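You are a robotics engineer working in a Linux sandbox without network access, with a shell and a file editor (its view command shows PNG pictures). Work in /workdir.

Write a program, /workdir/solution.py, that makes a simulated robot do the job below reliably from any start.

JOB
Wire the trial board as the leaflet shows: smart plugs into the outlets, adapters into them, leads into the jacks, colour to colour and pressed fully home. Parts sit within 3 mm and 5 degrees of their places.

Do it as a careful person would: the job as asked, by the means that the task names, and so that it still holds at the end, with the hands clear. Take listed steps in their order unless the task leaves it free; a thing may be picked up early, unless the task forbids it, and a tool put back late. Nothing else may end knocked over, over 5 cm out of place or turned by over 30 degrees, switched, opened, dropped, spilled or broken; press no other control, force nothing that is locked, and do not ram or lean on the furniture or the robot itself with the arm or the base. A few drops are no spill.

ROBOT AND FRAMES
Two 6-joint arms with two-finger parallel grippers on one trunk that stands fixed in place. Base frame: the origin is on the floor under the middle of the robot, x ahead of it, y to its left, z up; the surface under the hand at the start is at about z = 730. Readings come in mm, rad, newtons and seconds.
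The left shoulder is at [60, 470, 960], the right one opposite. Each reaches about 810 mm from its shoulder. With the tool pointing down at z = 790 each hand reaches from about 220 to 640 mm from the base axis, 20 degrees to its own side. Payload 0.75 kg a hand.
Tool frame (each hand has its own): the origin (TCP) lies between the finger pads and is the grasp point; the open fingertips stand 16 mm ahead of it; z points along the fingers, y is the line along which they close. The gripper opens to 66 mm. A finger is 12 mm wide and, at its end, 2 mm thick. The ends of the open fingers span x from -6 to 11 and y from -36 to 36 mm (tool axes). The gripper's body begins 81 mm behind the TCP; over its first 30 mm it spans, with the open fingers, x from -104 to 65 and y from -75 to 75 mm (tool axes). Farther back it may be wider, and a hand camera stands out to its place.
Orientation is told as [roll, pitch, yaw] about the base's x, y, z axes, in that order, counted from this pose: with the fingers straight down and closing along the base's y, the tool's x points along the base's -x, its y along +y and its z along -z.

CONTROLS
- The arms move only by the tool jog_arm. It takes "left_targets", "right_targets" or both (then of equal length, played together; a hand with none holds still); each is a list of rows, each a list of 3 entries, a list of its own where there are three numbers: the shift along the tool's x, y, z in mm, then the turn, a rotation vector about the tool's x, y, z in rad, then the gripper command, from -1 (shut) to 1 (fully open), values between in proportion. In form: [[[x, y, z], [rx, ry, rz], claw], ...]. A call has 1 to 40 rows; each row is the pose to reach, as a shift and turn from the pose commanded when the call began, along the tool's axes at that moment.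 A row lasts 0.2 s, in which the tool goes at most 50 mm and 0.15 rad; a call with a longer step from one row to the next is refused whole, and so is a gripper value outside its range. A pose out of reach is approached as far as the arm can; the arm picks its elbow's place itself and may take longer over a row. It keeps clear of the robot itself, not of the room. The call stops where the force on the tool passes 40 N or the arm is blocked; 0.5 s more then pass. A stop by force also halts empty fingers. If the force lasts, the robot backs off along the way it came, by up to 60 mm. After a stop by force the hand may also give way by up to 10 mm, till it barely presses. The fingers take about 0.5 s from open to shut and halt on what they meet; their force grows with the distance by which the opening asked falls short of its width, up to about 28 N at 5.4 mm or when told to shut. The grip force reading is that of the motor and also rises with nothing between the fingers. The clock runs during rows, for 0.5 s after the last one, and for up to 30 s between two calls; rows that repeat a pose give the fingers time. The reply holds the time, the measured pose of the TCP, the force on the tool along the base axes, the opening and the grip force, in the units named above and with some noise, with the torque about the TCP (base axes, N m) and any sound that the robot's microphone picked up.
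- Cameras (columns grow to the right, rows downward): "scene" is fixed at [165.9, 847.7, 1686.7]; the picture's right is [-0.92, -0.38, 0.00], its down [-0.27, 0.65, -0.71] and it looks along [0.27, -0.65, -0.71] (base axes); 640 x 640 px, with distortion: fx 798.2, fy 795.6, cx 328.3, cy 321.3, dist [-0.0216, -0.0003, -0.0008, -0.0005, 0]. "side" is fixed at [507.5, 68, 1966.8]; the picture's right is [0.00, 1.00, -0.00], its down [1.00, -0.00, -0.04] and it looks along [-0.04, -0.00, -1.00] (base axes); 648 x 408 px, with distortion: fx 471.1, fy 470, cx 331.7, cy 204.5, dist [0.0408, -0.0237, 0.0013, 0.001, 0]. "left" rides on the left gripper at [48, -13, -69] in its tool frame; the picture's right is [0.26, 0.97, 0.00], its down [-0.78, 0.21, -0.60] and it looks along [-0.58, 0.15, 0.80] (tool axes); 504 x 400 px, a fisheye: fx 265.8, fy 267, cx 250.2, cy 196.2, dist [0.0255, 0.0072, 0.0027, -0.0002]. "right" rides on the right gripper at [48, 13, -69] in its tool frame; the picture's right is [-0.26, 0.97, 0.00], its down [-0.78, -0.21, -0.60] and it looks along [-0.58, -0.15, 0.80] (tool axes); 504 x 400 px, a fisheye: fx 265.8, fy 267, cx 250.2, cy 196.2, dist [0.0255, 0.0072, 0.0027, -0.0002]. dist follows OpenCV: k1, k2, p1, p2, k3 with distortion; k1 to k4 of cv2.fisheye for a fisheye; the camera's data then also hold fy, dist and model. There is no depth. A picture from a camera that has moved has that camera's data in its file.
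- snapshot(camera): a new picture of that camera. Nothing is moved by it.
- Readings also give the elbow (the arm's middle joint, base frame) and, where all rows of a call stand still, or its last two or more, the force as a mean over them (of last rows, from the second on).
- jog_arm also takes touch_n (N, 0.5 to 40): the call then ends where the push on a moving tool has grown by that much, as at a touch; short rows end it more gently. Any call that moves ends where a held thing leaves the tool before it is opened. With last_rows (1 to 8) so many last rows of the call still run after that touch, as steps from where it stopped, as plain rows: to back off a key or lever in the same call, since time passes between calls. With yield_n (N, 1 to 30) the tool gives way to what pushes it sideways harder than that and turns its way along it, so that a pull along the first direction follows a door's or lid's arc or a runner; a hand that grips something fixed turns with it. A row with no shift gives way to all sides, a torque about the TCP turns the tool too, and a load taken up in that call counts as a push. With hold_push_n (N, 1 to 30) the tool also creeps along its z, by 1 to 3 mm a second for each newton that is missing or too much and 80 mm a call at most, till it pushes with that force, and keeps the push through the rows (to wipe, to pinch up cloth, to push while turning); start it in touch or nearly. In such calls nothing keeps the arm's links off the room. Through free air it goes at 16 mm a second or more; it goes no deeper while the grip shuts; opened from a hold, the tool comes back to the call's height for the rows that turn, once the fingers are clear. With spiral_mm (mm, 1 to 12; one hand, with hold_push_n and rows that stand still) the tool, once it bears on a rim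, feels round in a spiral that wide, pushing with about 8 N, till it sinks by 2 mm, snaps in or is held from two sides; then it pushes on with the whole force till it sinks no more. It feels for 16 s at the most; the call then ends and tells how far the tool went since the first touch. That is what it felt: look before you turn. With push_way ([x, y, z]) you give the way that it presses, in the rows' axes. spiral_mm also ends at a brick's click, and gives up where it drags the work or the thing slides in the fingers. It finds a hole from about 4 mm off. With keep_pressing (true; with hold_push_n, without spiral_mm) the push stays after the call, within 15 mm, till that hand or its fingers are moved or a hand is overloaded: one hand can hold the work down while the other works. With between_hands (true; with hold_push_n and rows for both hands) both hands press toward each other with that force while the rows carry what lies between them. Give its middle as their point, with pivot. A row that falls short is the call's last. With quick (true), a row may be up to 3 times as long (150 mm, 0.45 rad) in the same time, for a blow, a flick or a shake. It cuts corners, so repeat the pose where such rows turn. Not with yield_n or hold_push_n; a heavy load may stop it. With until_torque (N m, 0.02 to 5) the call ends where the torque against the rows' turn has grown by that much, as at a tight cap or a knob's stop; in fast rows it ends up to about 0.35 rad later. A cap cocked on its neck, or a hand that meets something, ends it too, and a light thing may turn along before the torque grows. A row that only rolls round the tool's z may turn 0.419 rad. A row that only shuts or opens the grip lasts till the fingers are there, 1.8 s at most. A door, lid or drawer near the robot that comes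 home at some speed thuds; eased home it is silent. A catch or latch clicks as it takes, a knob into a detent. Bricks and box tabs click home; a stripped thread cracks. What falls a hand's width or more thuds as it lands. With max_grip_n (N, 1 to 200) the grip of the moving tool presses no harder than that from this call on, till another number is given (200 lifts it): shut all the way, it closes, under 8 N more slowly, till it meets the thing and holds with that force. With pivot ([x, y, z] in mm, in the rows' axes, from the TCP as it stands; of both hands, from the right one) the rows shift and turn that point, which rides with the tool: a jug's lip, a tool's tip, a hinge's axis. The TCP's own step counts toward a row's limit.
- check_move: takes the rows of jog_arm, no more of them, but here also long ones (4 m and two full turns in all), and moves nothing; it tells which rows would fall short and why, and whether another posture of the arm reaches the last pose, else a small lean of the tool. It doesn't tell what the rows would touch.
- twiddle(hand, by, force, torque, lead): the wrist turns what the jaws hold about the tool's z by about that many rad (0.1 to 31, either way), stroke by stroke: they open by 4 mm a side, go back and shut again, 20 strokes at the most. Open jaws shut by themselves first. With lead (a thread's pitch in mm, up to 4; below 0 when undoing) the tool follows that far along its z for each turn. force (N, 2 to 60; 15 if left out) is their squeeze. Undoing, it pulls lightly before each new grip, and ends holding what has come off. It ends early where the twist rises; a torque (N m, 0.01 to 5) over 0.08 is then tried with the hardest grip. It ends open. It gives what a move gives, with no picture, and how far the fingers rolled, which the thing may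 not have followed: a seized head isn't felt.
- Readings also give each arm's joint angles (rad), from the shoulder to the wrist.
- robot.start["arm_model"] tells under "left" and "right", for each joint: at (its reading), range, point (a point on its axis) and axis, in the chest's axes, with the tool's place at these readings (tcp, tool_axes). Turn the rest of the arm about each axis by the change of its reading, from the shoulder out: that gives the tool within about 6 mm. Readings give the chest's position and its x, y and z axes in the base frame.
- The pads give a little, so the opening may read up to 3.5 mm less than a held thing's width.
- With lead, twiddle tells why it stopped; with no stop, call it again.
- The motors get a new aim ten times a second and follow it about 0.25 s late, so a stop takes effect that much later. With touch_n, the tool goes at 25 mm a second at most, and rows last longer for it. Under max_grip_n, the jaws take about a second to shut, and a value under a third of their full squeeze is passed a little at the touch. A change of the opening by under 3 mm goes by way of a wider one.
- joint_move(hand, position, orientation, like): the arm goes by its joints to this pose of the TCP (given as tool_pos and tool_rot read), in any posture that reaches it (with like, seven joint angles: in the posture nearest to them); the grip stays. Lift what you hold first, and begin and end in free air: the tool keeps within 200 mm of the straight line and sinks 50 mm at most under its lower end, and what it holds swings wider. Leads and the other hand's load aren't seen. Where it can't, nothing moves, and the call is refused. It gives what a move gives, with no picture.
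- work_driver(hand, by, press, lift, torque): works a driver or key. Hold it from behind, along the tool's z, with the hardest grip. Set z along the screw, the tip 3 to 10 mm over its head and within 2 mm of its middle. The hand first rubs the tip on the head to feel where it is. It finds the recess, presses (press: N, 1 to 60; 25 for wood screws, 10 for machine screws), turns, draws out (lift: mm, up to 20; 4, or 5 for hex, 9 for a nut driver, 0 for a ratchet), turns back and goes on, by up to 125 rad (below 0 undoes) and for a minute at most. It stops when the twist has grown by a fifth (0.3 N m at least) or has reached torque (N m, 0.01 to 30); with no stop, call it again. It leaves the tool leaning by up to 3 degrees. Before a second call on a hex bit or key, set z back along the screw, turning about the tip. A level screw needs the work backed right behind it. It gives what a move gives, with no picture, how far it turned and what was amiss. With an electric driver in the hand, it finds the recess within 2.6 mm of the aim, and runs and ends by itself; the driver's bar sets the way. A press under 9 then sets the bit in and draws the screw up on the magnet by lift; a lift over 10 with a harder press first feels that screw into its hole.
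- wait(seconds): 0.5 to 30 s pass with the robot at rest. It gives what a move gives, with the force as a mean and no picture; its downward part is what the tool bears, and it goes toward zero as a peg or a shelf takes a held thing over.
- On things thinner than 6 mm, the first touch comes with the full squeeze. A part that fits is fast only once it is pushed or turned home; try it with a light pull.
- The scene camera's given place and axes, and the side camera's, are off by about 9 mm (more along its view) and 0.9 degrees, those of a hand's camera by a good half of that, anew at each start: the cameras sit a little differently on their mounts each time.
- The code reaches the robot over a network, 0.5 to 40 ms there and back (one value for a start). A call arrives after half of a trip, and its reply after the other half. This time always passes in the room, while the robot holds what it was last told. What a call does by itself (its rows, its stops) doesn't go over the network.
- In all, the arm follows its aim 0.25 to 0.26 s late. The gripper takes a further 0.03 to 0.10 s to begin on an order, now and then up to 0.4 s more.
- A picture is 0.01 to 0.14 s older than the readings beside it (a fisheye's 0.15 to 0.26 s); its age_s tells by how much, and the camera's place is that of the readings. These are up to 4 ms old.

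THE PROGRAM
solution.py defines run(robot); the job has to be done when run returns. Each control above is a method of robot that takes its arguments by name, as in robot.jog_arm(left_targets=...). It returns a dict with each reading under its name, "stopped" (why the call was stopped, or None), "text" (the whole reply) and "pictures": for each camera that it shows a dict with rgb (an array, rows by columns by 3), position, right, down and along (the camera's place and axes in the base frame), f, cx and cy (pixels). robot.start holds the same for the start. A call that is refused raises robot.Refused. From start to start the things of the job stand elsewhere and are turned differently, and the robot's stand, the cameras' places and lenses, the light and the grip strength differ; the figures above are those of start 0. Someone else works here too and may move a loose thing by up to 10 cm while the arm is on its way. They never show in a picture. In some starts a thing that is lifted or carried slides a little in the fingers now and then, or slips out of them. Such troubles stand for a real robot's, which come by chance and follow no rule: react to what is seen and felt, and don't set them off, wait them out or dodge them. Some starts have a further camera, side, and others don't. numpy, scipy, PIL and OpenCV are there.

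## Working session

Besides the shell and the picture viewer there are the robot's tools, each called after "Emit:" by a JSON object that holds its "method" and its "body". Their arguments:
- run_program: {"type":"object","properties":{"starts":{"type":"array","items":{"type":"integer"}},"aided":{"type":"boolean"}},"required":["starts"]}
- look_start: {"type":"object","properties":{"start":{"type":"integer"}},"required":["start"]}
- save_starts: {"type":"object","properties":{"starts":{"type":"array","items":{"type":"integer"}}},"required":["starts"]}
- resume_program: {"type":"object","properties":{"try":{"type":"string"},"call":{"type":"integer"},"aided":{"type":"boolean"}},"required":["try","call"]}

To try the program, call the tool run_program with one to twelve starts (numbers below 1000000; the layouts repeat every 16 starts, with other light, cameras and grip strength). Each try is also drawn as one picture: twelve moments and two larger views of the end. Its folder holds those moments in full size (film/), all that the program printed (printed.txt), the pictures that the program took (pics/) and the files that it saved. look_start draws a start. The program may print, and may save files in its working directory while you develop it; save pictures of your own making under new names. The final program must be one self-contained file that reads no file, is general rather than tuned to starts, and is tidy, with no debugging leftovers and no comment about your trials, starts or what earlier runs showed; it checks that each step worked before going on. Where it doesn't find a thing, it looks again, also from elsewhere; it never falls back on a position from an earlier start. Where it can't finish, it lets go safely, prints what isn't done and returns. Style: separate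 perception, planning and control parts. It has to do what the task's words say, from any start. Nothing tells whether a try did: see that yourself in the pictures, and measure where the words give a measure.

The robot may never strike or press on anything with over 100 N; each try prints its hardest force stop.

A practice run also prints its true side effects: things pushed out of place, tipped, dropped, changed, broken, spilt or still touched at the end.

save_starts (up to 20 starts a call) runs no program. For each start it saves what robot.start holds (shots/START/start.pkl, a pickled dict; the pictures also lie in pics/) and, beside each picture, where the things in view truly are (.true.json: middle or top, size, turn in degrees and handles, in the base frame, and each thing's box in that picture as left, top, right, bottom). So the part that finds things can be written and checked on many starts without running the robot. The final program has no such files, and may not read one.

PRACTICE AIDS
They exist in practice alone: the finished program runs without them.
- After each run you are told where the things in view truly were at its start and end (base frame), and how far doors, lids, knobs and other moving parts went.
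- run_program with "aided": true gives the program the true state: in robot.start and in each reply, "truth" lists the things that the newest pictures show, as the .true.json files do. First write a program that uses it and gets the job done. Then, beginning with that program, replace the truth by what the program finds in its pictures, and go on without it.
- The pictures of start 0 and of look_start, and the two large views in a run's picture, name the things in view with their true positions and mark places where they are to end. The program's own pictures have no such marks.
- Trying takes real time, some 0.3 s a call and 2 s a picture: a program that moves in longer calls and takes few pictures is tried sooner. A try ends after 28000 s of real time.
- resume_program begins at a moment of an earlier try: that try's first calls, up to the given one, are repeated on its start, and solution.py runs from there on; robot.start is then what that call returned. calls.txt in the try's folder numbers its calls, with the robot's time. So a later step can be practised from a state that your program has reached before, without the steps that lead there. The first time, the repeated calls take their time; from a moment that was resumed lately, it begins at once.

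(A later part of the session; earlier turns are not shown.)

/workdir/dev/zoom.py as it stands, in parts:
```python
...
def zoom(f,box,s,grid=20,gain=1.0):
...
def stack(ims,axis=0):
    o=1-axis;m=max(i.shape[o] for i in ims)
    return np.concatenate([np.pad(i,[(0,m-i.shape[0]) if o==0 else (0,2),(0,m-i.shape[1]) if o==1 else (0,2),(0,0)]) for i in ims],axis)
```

View /workdir/v/a.png

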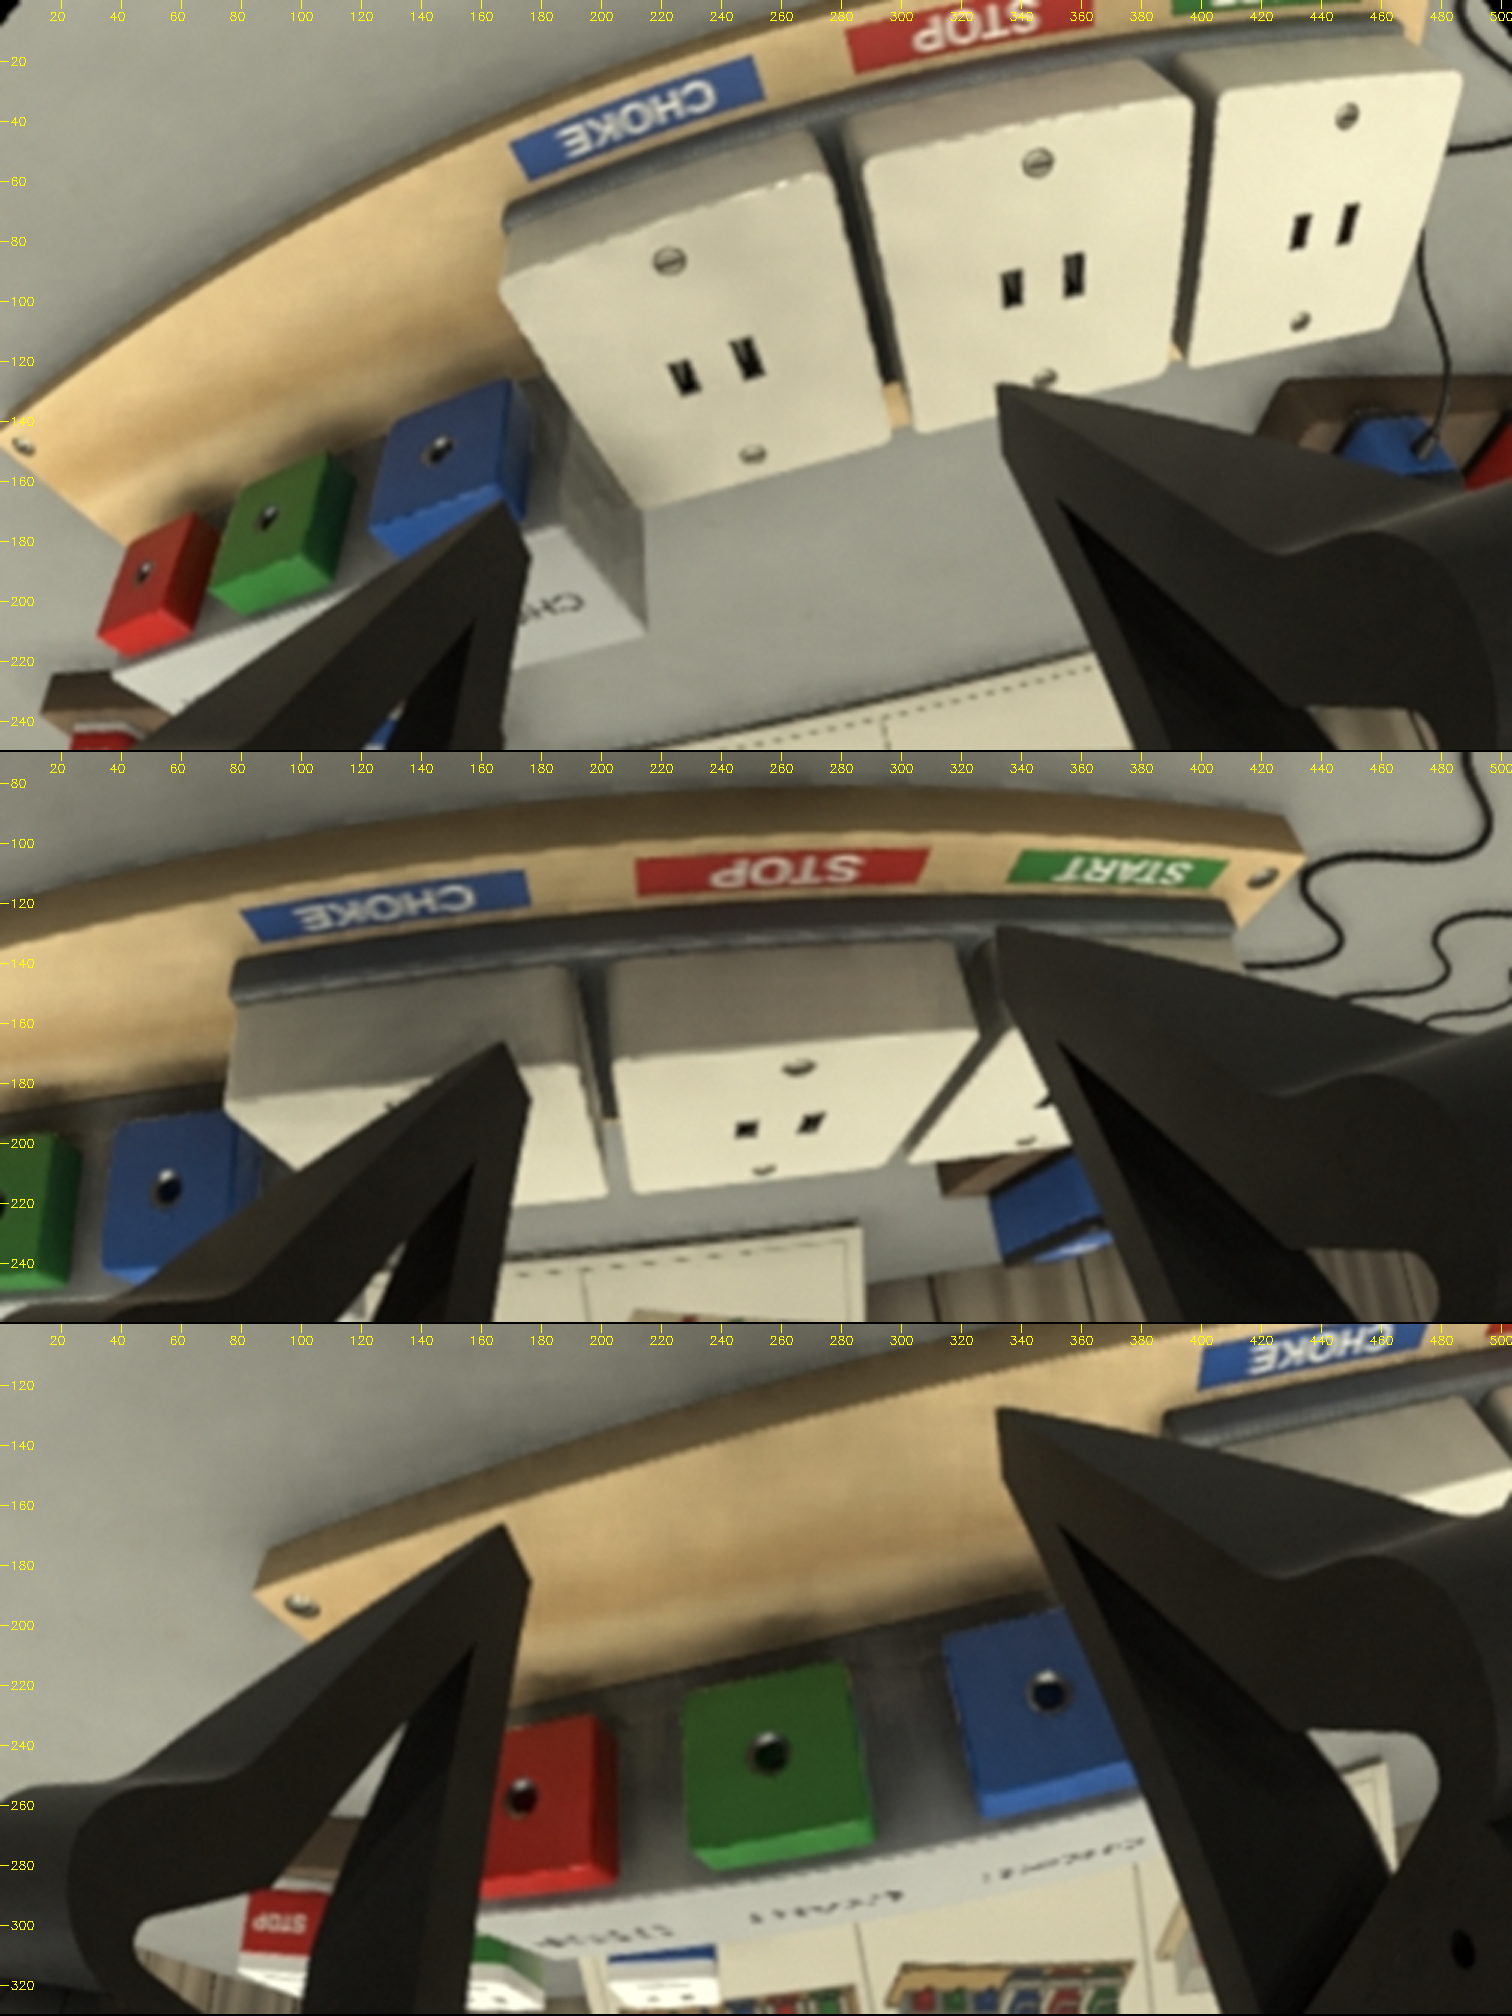

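View /workdir/v/b.png

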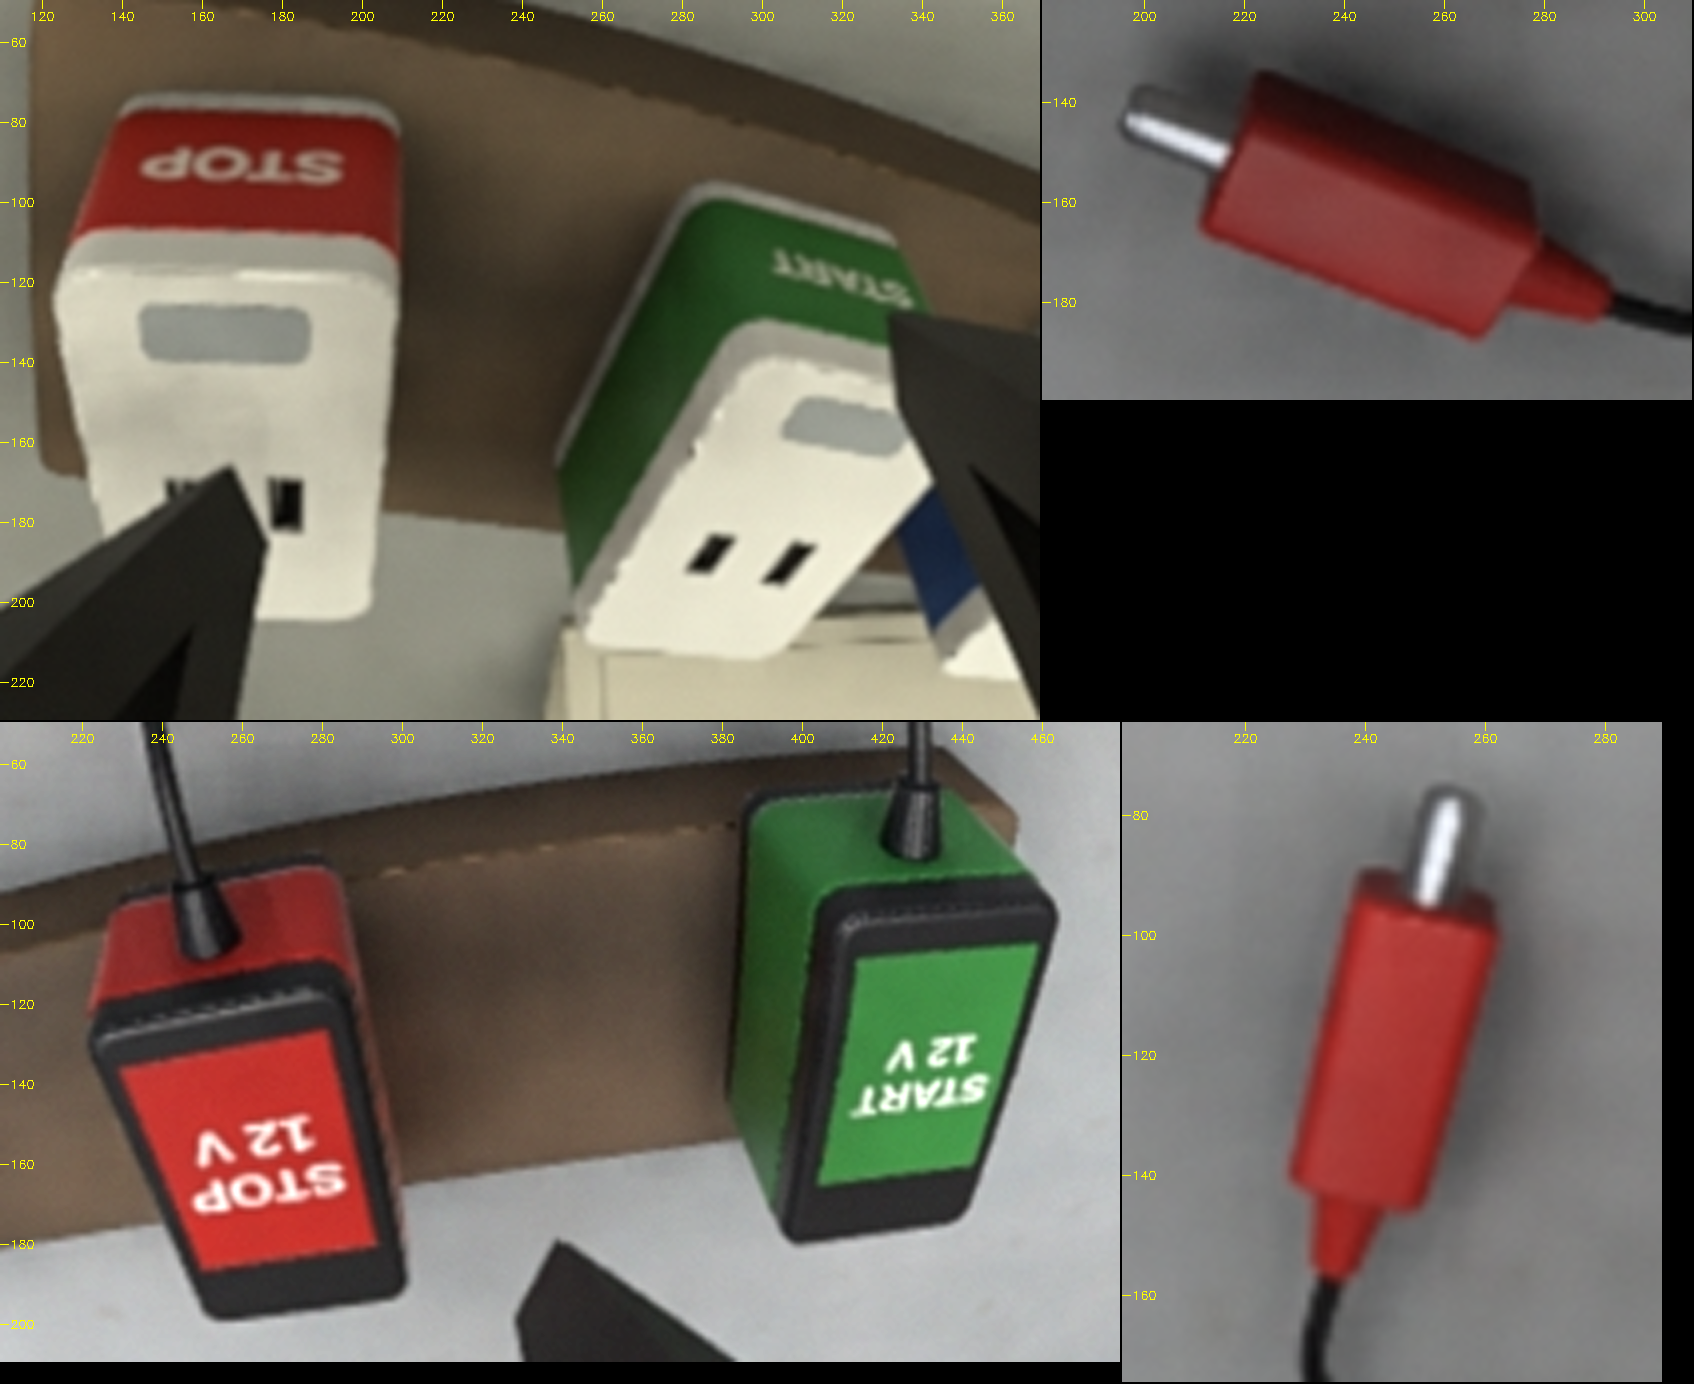

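```bash
mkdir -p /workdir/src && cd /workdir && cat > src/a_geometry.py <<'EOF'
import numpy as np
import cv2
from scipy.spatial.transform import Rotation

# =============================================================================
# Geometry (mm, rad; poses are 4x4 matrices)
# =============================================================================

DEG = np.pi / 180
EX, EY, EZ = np.eye(3)
TOOL_DOWN = np.diag([-1.0, 1.0, -1.0])


def pose(rot=None, pos=(0, 0, 0)):
    T = np.eye(4)
    if rot is not None:
        T[:3, :3] = rot
    T[:3, 3] = pos
    return T


def shift(x=0.0, y=0.0, z=0.0):
    return pose(None, (x, y, z))


def rot_exp(vector):
    return cv2.Rodrigues(np.asarray(vector, float))[0]


def rot_log(rot):
    return Rotation.from_matrix(rot).as_rotvec()


def turn(axis, angle):
    return pose(rot_exp(axis * angle))


def inv(T):
    return pose(T[:3, :3].T, -T[:3, :3].T @ T[:3, 3])


def apply(T, points):
    return np.asarray(points, float) @ T[:3, :3].T + T[:3, 3]


def twist_pose(twist):
    """Pose from [shift, rotation vector]."""
    return pose(rot_exp(twist[3:]), twist[:3])


def pose_twist(T):
    return np.r_[T[:3, 3], rot_log(T[:3, :3])]


def heading(T):
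    return np.arctan2(T[1, 0], T[0, 0])


def wrap(angle):
    return (angle + np.pi) % (2 * np.pi) - np.pi


def norm(v):
    return np.linalg.norm(v, axis=-1)


def unit(v):
    return v / np.maximum(norm(v), 1e-12)[..., None]


def blend(A, B, share):
    """Pose that lies the given share of the way from A to B."""
    return A @ twist_pose(share * pose_twist(inv(A) @ B))


def separation(A, B):
    """Distance and angle between two poses."""
    twist = pose_twist(inv(A) @ B)
    return norm(twist[:3]), norm(twist[3:])


class Lens:
    """Maps points in a camera's own axes to pixels and back."""

    def __init__(self, picture):
        self.focal = np.array([picture["f"], picture.get("fy", picture["f"])], float)
        self.centre = np.array([picture["cx"], picture["cy"]], float)
        self.dist = np.asarray(picture.get("dist", np.zeros(5)), float)
        self.fisheye = picture.get("model") == "fisheye"
        self.height, self.width = picture["rgb"].shape[:2]

    def project(self, points):
        x, y, z = points[..., 0], points[..., 1], points[..., 2]
        k = self.dist
        if self.fisheye:
            r = np.maximum(np.hypot(x, y), 1e-9)
            angle = np.arctan2(r, z)
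            a2 = np.minimum(angle * angle, 2.5)
            gain = angle * (1 + a2 * (k[0] + a2 * (k[1] + a2 * (k[2] + a2 * k[3])))) / r
            u, v = x * gain, y * gain
        else:
            z = np.maximum(z, 1e-3)
            x, y = x / z, y / z
            r2 = np.minimum(x * x + y * y, 1.5)
            gain = 1 + r2 * (k[0] + r2 * (k[1] + r2 * k[4]))
            u = x * gain + 2 * k[2] * x * y + k[3] * (r2 + 2 * x * x)
            v = y * gain + 2 * k[3] * x * y + k[2] * (r2 + 2 * y * y)
        return np.stack([u, v], -1) * self.focal + self.centre

    def rays(self, pixels):
        goal = (np.asarray(pixels, float) - self.centre) / self.focal
        guess = goal.copy()
        for _ in range(8):
            r = np.maximum(norm(guess), 1e-9)[..., None]
            if self.fisheye:
                ray = np.concatenate([guess / r * np.sin(r), np.cos(r)], -1)
            else:
                ray = np.concatenate([guess, np.ones_like(r)], -1)
            guess = guess + goal - (self.project(ray) - self.centre) / self.focal
        return unit(ray)

    def contains(self, pixels, margin=0):
        u, v = pixels[..., 0], pixels[..., 1]
        return (u >= margin) & (u <= self.width - 1 - margin) & (v >= margin) & (v <= self.height - 1 - margin)


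def told_camera_pose(picture):
    axes = np.column_stack([picture["right"], picture["down"], picture["along"]])
    return pose(Rotation.from_matrix(axes).as_matrix(), picture["position"])


def read_tool_pose(reply, hand):
    rot = Rotation.from_euler("xyz", reply[hand + "_tool_rot"]).as_matrix()
    return pose(rot @ TOOL_DOWN, reply[hand + "_tool_pos"])


EOF
cat > dev/ba0.py <<'EOF'
import sys,pickle;sys.path.insert(0,'/workdir')
from src.a_geometry import *
from scipy.optimize import least_squares
L=pickle.load(open('runs/003_start0/log.pkl','rb'))
pics={e['tag']:list(e['reply']['pictures'].values())[0] for e in L['log'] if e['name']=='snapshot'}
g=dict(pitch=65,oz=36,sl=6.35,sx=25,bz=12,lx0=-52,lx1=-40,ly=23,jx=5,jy=-175,jp=50,jz=35,jw=16,jh=16,jd=12,bx1=55,by0=-250,by1=-100,btz=58,ox=35,oy=30,wx0=-55,wy0=-265,wy1=115,ws=7,px=37,py=100,pz=18)
def pts(g):
    G=type('G',(),g);P={}
    for c,k in zip('brg',(-1,0,1)):
        y=k*G.pitch
        P[c+'s0']=(0,y-G.sl,G.oz);P[c+'s1']=(0,y+G.sl,G.oz);P[c+'sf']=(-G.sx,y,G.oz);P[c+'sb']=(G.sx,y,G.oz)
        for i,(x,d) in enumerate(((G.lx0,-1),(G.lx0,1),(G.lx1,1),(G.lx1,-1))):P[f'{c}l{i}']=(x,y+d*G.ly,G.bz)
        for i,(x,d) in enumerate(((-1,-1),(-1,1),(1,1),(1,-1))):P[f'{c}o{i}']=(x*G.ox,y+d*G.oy,G.oz)
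    for c,k in zip('rgb',(-1,0,1)):P[c+'h']=(G.jx,G.jy+k*G.jp,G.jz)
    for i,(a,b) in enumerate(((-1,-1),(1,-1),(1,1),(-1,1))):P[f'j{i}']=(G.jx,G.jy+a*G.jw,G.jz+b*G.jh);P[f'k{i}']=(G.jx+G.jd,G.jy+a*G.jw,G.jz+b*G.jh)
    P['bf+']=(G.jx+G.jd,G.by1,G.btz);P['bb+']=(G.bx1,G.by1,G.btz);P['bf-']=(G.jx+G.jd,G.by0,G.btz)
    P['w+']=(G.wx0,G.wy1,G.bz);P['w+0']=(G.wx0,G.wy1,0);P['w-']=(G.wx0,G.wy0,G.bz);P['w-0']=(G.wx0,G.wy0,0)
    P['ws+']=(G.wx0+G.ws,G.wy1-G.ws,G.bz);P['ws-']=(G.wx0+G.ws,G.wy0+G.ws,G.bz)
    P['p-0']=(-G.px,-G.py,G.bz);P['p-']=(-G.px,-G.py,G.pz);P['p+0']=(-G.px,G.py,G.bz)
    return P
obs={'b3':(0,0,dict(bs0=(684,378),bs1=(747,358),rs0=(1012,290),rs1=(1074,275),gs0=(1300,231),gs1=(1348,224),bsf=(669,261),rsf=(1038,162),gsf=(1347,116),bsb=(753,454),gsb=(1300,321),bl0=(510,144),bl1=(752,56),bl2=(765,98),bl3=(528,181),bh=(437,452),gh=(266,518),rh=(143,573),j1=(330,452),j2=(316,572),j3=(208,590),j0=(240,485),k2=(340,594),k3=(245,615),ro0=(860,157),ro1=(1197,92),ro2=(1166,374),ro3=(915,433),**{'bf+':(560,525),'bb+':(646,636),'bf-':(112,676),'ws-':(22,445)})),
'b4':(752,70,dict(rs0=(747,1129),rs1=(810,1123),rsf=(798,1067),rsb=(764,1169),bl0=(240,910),bl1=(526,870),bl2=(530,905),bl3=(259,942),rl0=(635,860),rl1=(931,847),rl2=(923,881),rl3=(637,896),gl0=(1024,851),gl1=(1229,860),gl2=(1211,888),gl3=(1005,883),bh=(167,1188),**{'w+':(1305,857),'w+0':(1283,818),'ws+':(1262,877),'p-0':(235,958),'p-':(229,995),'p+0':(1226,901)})),
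'b2':(1324,100,dict(rh=(521,1798),gh=(769,1754),bh=(1049,1693),j0=(682,1692),j1=(846,1660),j2=(868,1818),j3=(690,1848),k2=(873,1843),k3=(712,1870),bl3=(1197,1390),**{'w-':(252,1589),'w-0':(268,1550),'ws-':(302,1605)}))}
keys=list(g)
B=shift(494,38,730)
def res(x):
    gg=dict(zip(keys,x));P=pts(gg);r=[(np.array(x[:len(keys)])-list(g.values()))/30,[(gg['pitch']-65)*10]]
    for i,(t,(Y0,y0,o)) in enumerate(obs.items()):
        d=x[len(keys)+6*i:][:6];C=told_camera_pose(pics[t])@twist_pose(d)
        uv=Lens(pics[t]).project(apply(inv(C)@B,[P[k] for k in o]))
        m=np.array(list(o.values()),float);m[:,1]-=Y0;m=m/3-.5;m[:,1]+=y0
        r+=[(uv-m).ravel(),d/[30,30,30,.2,.2,.2]]
    return np.concatenate(r)
s=least_squares(res,np.r_[list(g.values()),np.zeros(18)],loss='soft_l1')
print({k:round(float(v),1) for k,v in zip(keys,s.x)});print(np.round(s.x[len(keys):].reshape(-1,6)*[1,1,1,57,57,57],1),np.std(s.fun))
EOF
python3 dev/ba0.py
```

```text
{'pitch': 65.0, 'oz': 38.4, 'sl': 6.3, 'sx': 26.0, 'bz': 10.5, 'lx0': -46.1, 'lx1': -37.3, 'ly': 23.9, 'jx': -3.9, 'jy': -174.3, 'jp': 50.0, 'jz': 40.4, 'jw': 15.6, 'jh': 15.6, 'jd': 13.0, 'bx1': 54.3, 'by0': -249.4, 'by1': -101.8, 'btz': 58.6, 'ox': 34.3, 'oy': 30.0, 'wx0': -49.4, 'wy0': -264.2, 'wy1': 107.6, 'ws': 7.4, 'px': 33.6, 'py': 95.9, 'pz': 17.9}
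[[  6.4 -10.2 -17.5  -0.4  -0.9   1.8]
 [ 12.4  -6.2 -16.1   0.1  -1.6   1.7]
 [  6.4  -7.6 -17.1   0.5  -1.    1.6]] 0.7011313475212803
```

```bash
cd /workdir; python3 -c "
from dev.zoom import *
P='runs/003_start0/pics/'
def G(f): return (255*(cv2.imread(P+f)/255.)**.55).astype(np.uint8)
cv2.imwrite('v/a.png',stack([zoom(G(f),(0,120,504,400),2.5) for f in ('030_right.png','034_right.png','039_right.png')]))
"
```

```text
(no output)
```

View /workdir/v/a.png

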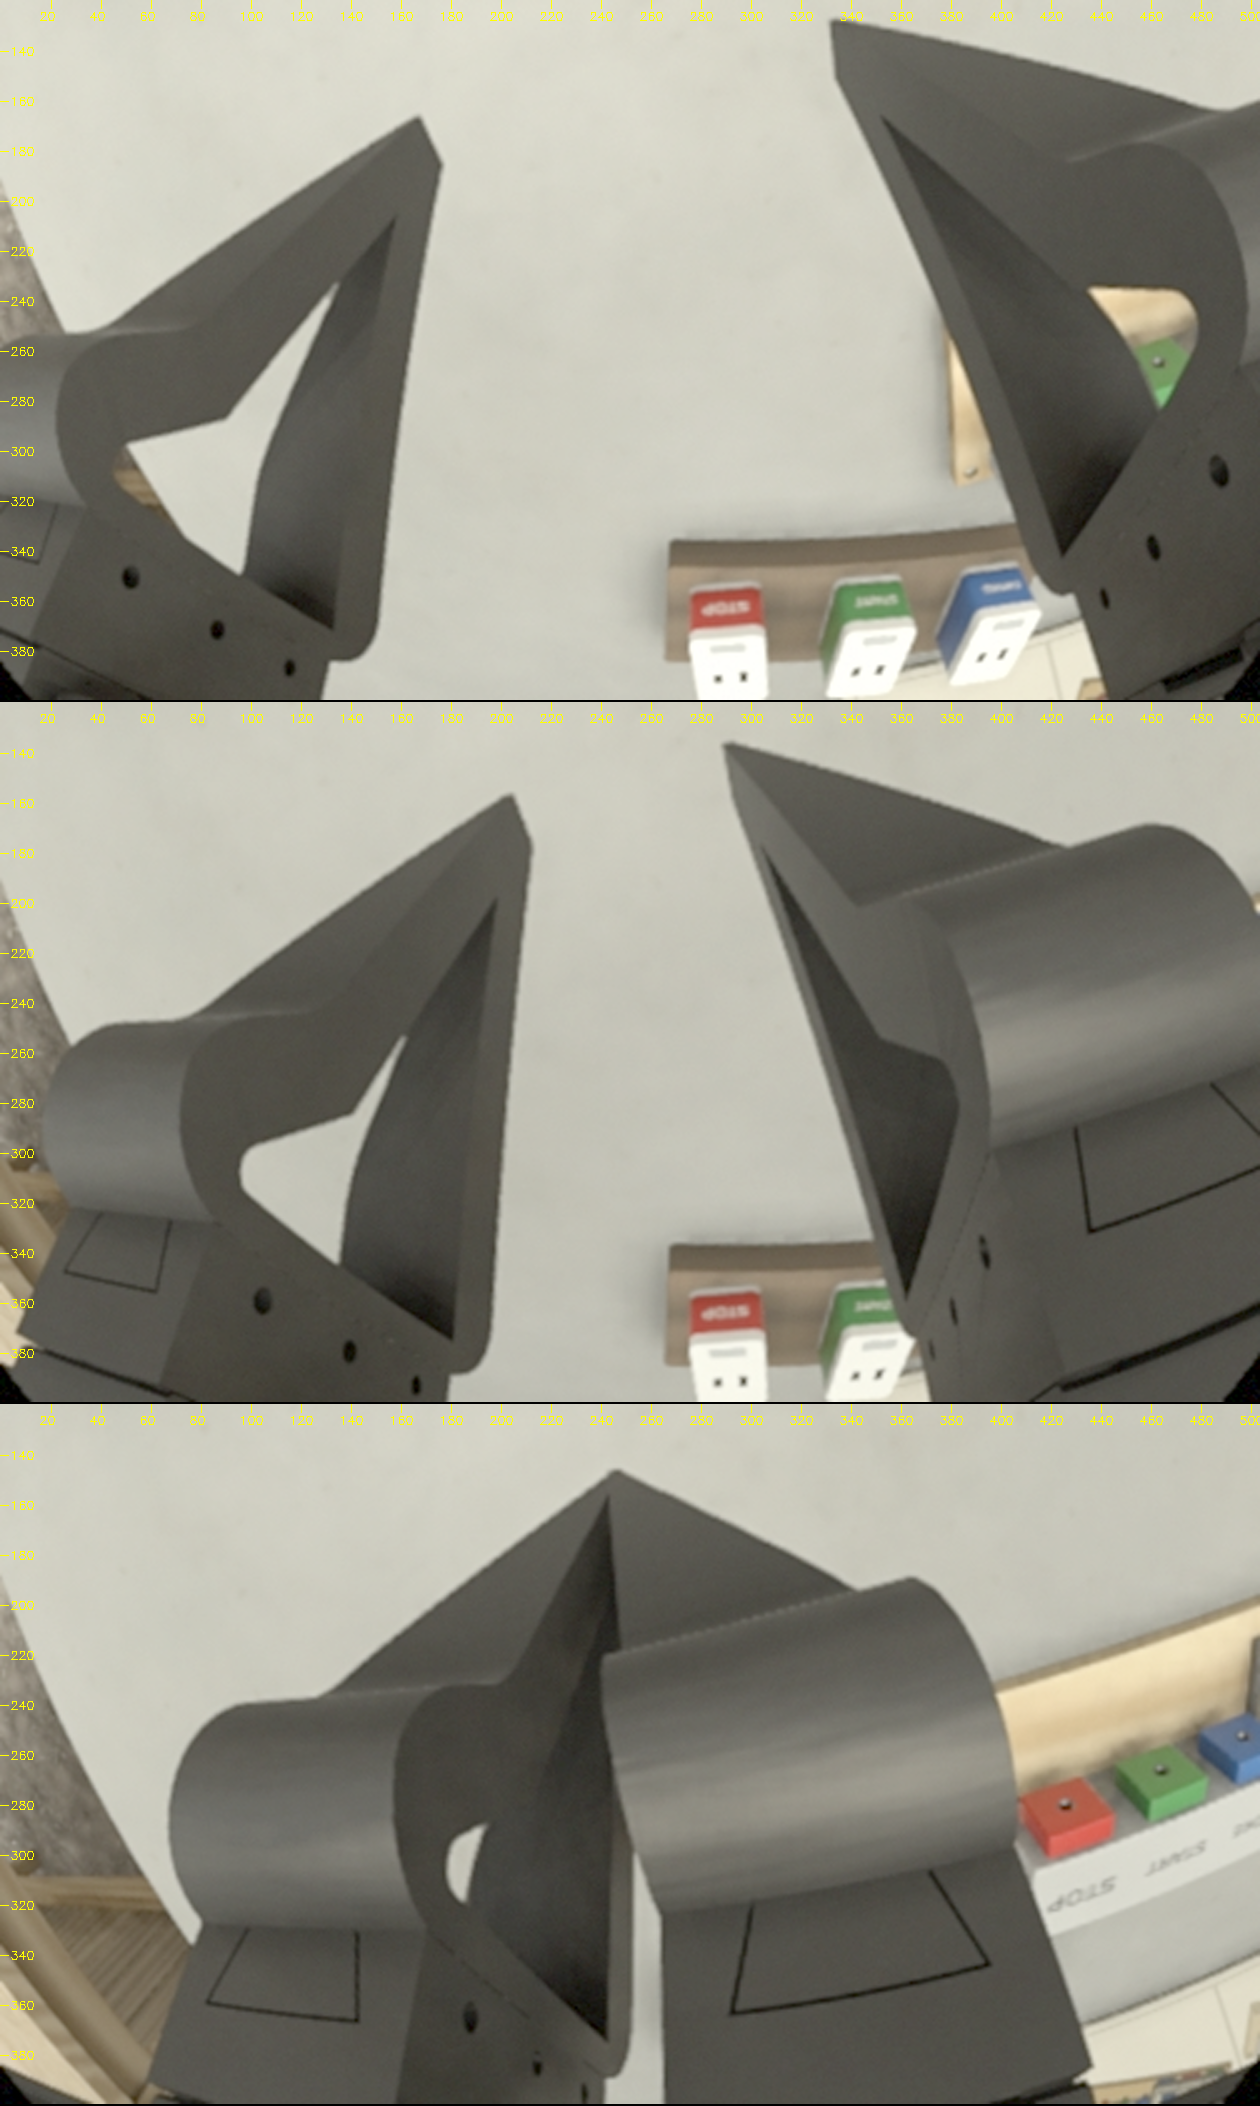

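```bash
cd /workdir; cat > dev/ba1.py <<'EOF'
import sys,pickle;sys.path.insert(0,'/workdir')
from src.a_geometry import *
from scipy.optimize import least_squares
s=pickle.load(open('shots/0/start.pkl','rb'));pic=s['pictures']['right'];lens=Lens(pic)
X0=inv(read_tool_pose(s,'right'))@told_camera_pose(pic)
O=[(66.1,0,-1,dict(tn=(419,117),tf=(442,165),fb=(378,625),ji=(190,325),ap=(395,215),wf=(333,628),h1=(130,577),h2=(217,629),h3=(290,667))),
(66.1,0,1,dict(tn=(831,19),tf=(836,78),fb=(1043,578),ji=(1070,160),ap=(882,116),wf=(1063,555),h1=(1219,470),h2=(1153,547),h3=(1105,598))),
(33,702,-1,dict(tn=(513,794),tf=(533,848),fb=(491,1340),ji=(315,1010),jo=(195,1015),ap=(497,898),wf=(453,1338),h1=(262,1300),h2=(350,1351),h3=(416,1385),hi=(215,1220),ho=(62,1210),bo=(18,1333))),
(33,702,1,dict(tn=(724,742),tf=(733,795),fb=(895,1320),ji=(860,906),jo=(1070,847),ap=(762,845),wf=(907,1298),h1=(985,1252),h2=(954,1311),h3=(932,1350),hi=(990,1150),ti=(905,895),to=(1155,824))),
(.2,1404,-1,dict(tn=(615,1470),fb=(631,2040),ji=(510,1682),jo=(325,1695),wf=(608,2040),h1=(470,2017),h2=(537,2064),hi=(428,1925),ho=(203,1922),bo=(150,2083),to=(243,1703))),
(.2,1404,1,dict(hi=(662,1915),ho=(1015,1845),bo=(1093,2066),ti=(605,1657),to=(913,1577),jo=(858,1590)))]
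keys=sorted({k for o in O for k in o[3]})
def res(x):
    X=X0@twist_pose(x[:6]);V=dict(zip(keys,x[6:].reshape(-1,3)));r=[x[:6]/[50,50,50,.01,.01,.01],[(V['tn'][2]-16)*5,(V['tn'][0]+V['tf'][0])*5]]
    for gap,Y0,sg,o in O:
        P=np.array([V[k] for k in o]);P[:,1]=(P[:,1]+gap/2)*sg
        m=np.array(list(o.values()),float);m[:,1]-=Y0;m=m/2.5-.5;m[:,1]+=120
        r.append((lens.project(apply(inv(X),P))-m).ravel())
    return np.concatenate(r)
r=least_squares(res,np.r_[np.zeros(6),np.tile([0,3,-20.],len(keys))],loss='soft_l1')
print(np.round((X0@twist_pose(r.x[:6]))[:3,3],1),np.round(r.x[3:6]/DEG,2),np.std(r.fun))
for k,v in zip(keys,r.x[6:].reshape(-1,3)):print(k,np.round(v,1))
EOF
python3 dev/ba1.py
```

```text
[ 45.9  12.6 -72.8] [-0.1  -0.11 -0.73] 1.3310238865458903
ap [-1.7  1.2 -1.9]
bo [ 15.   24.6 -69. ]
fb [-29.5   6.4 -51.4]
h1 [  8.    6.9 -60.2]
h2 [ -3.6   6.9 -60.2]
h3 [-15.2   6.8 -60.2]
hi [ 15.6   6.5 -57.7]
ho [ 15.9  24.3 -57.9]
ji [ 15.7   4.7 -38.1]
jo [ 15.7  21.7 -36.1]
tf [-4.5 -0.8 14.9]
ti [ 23.    5.3 -46.2]
tn [ 4.5 -0.2 16. ]
to [ 21.6  23.3 -42.9]
wf [-20.5   6.4 -53.6]
```

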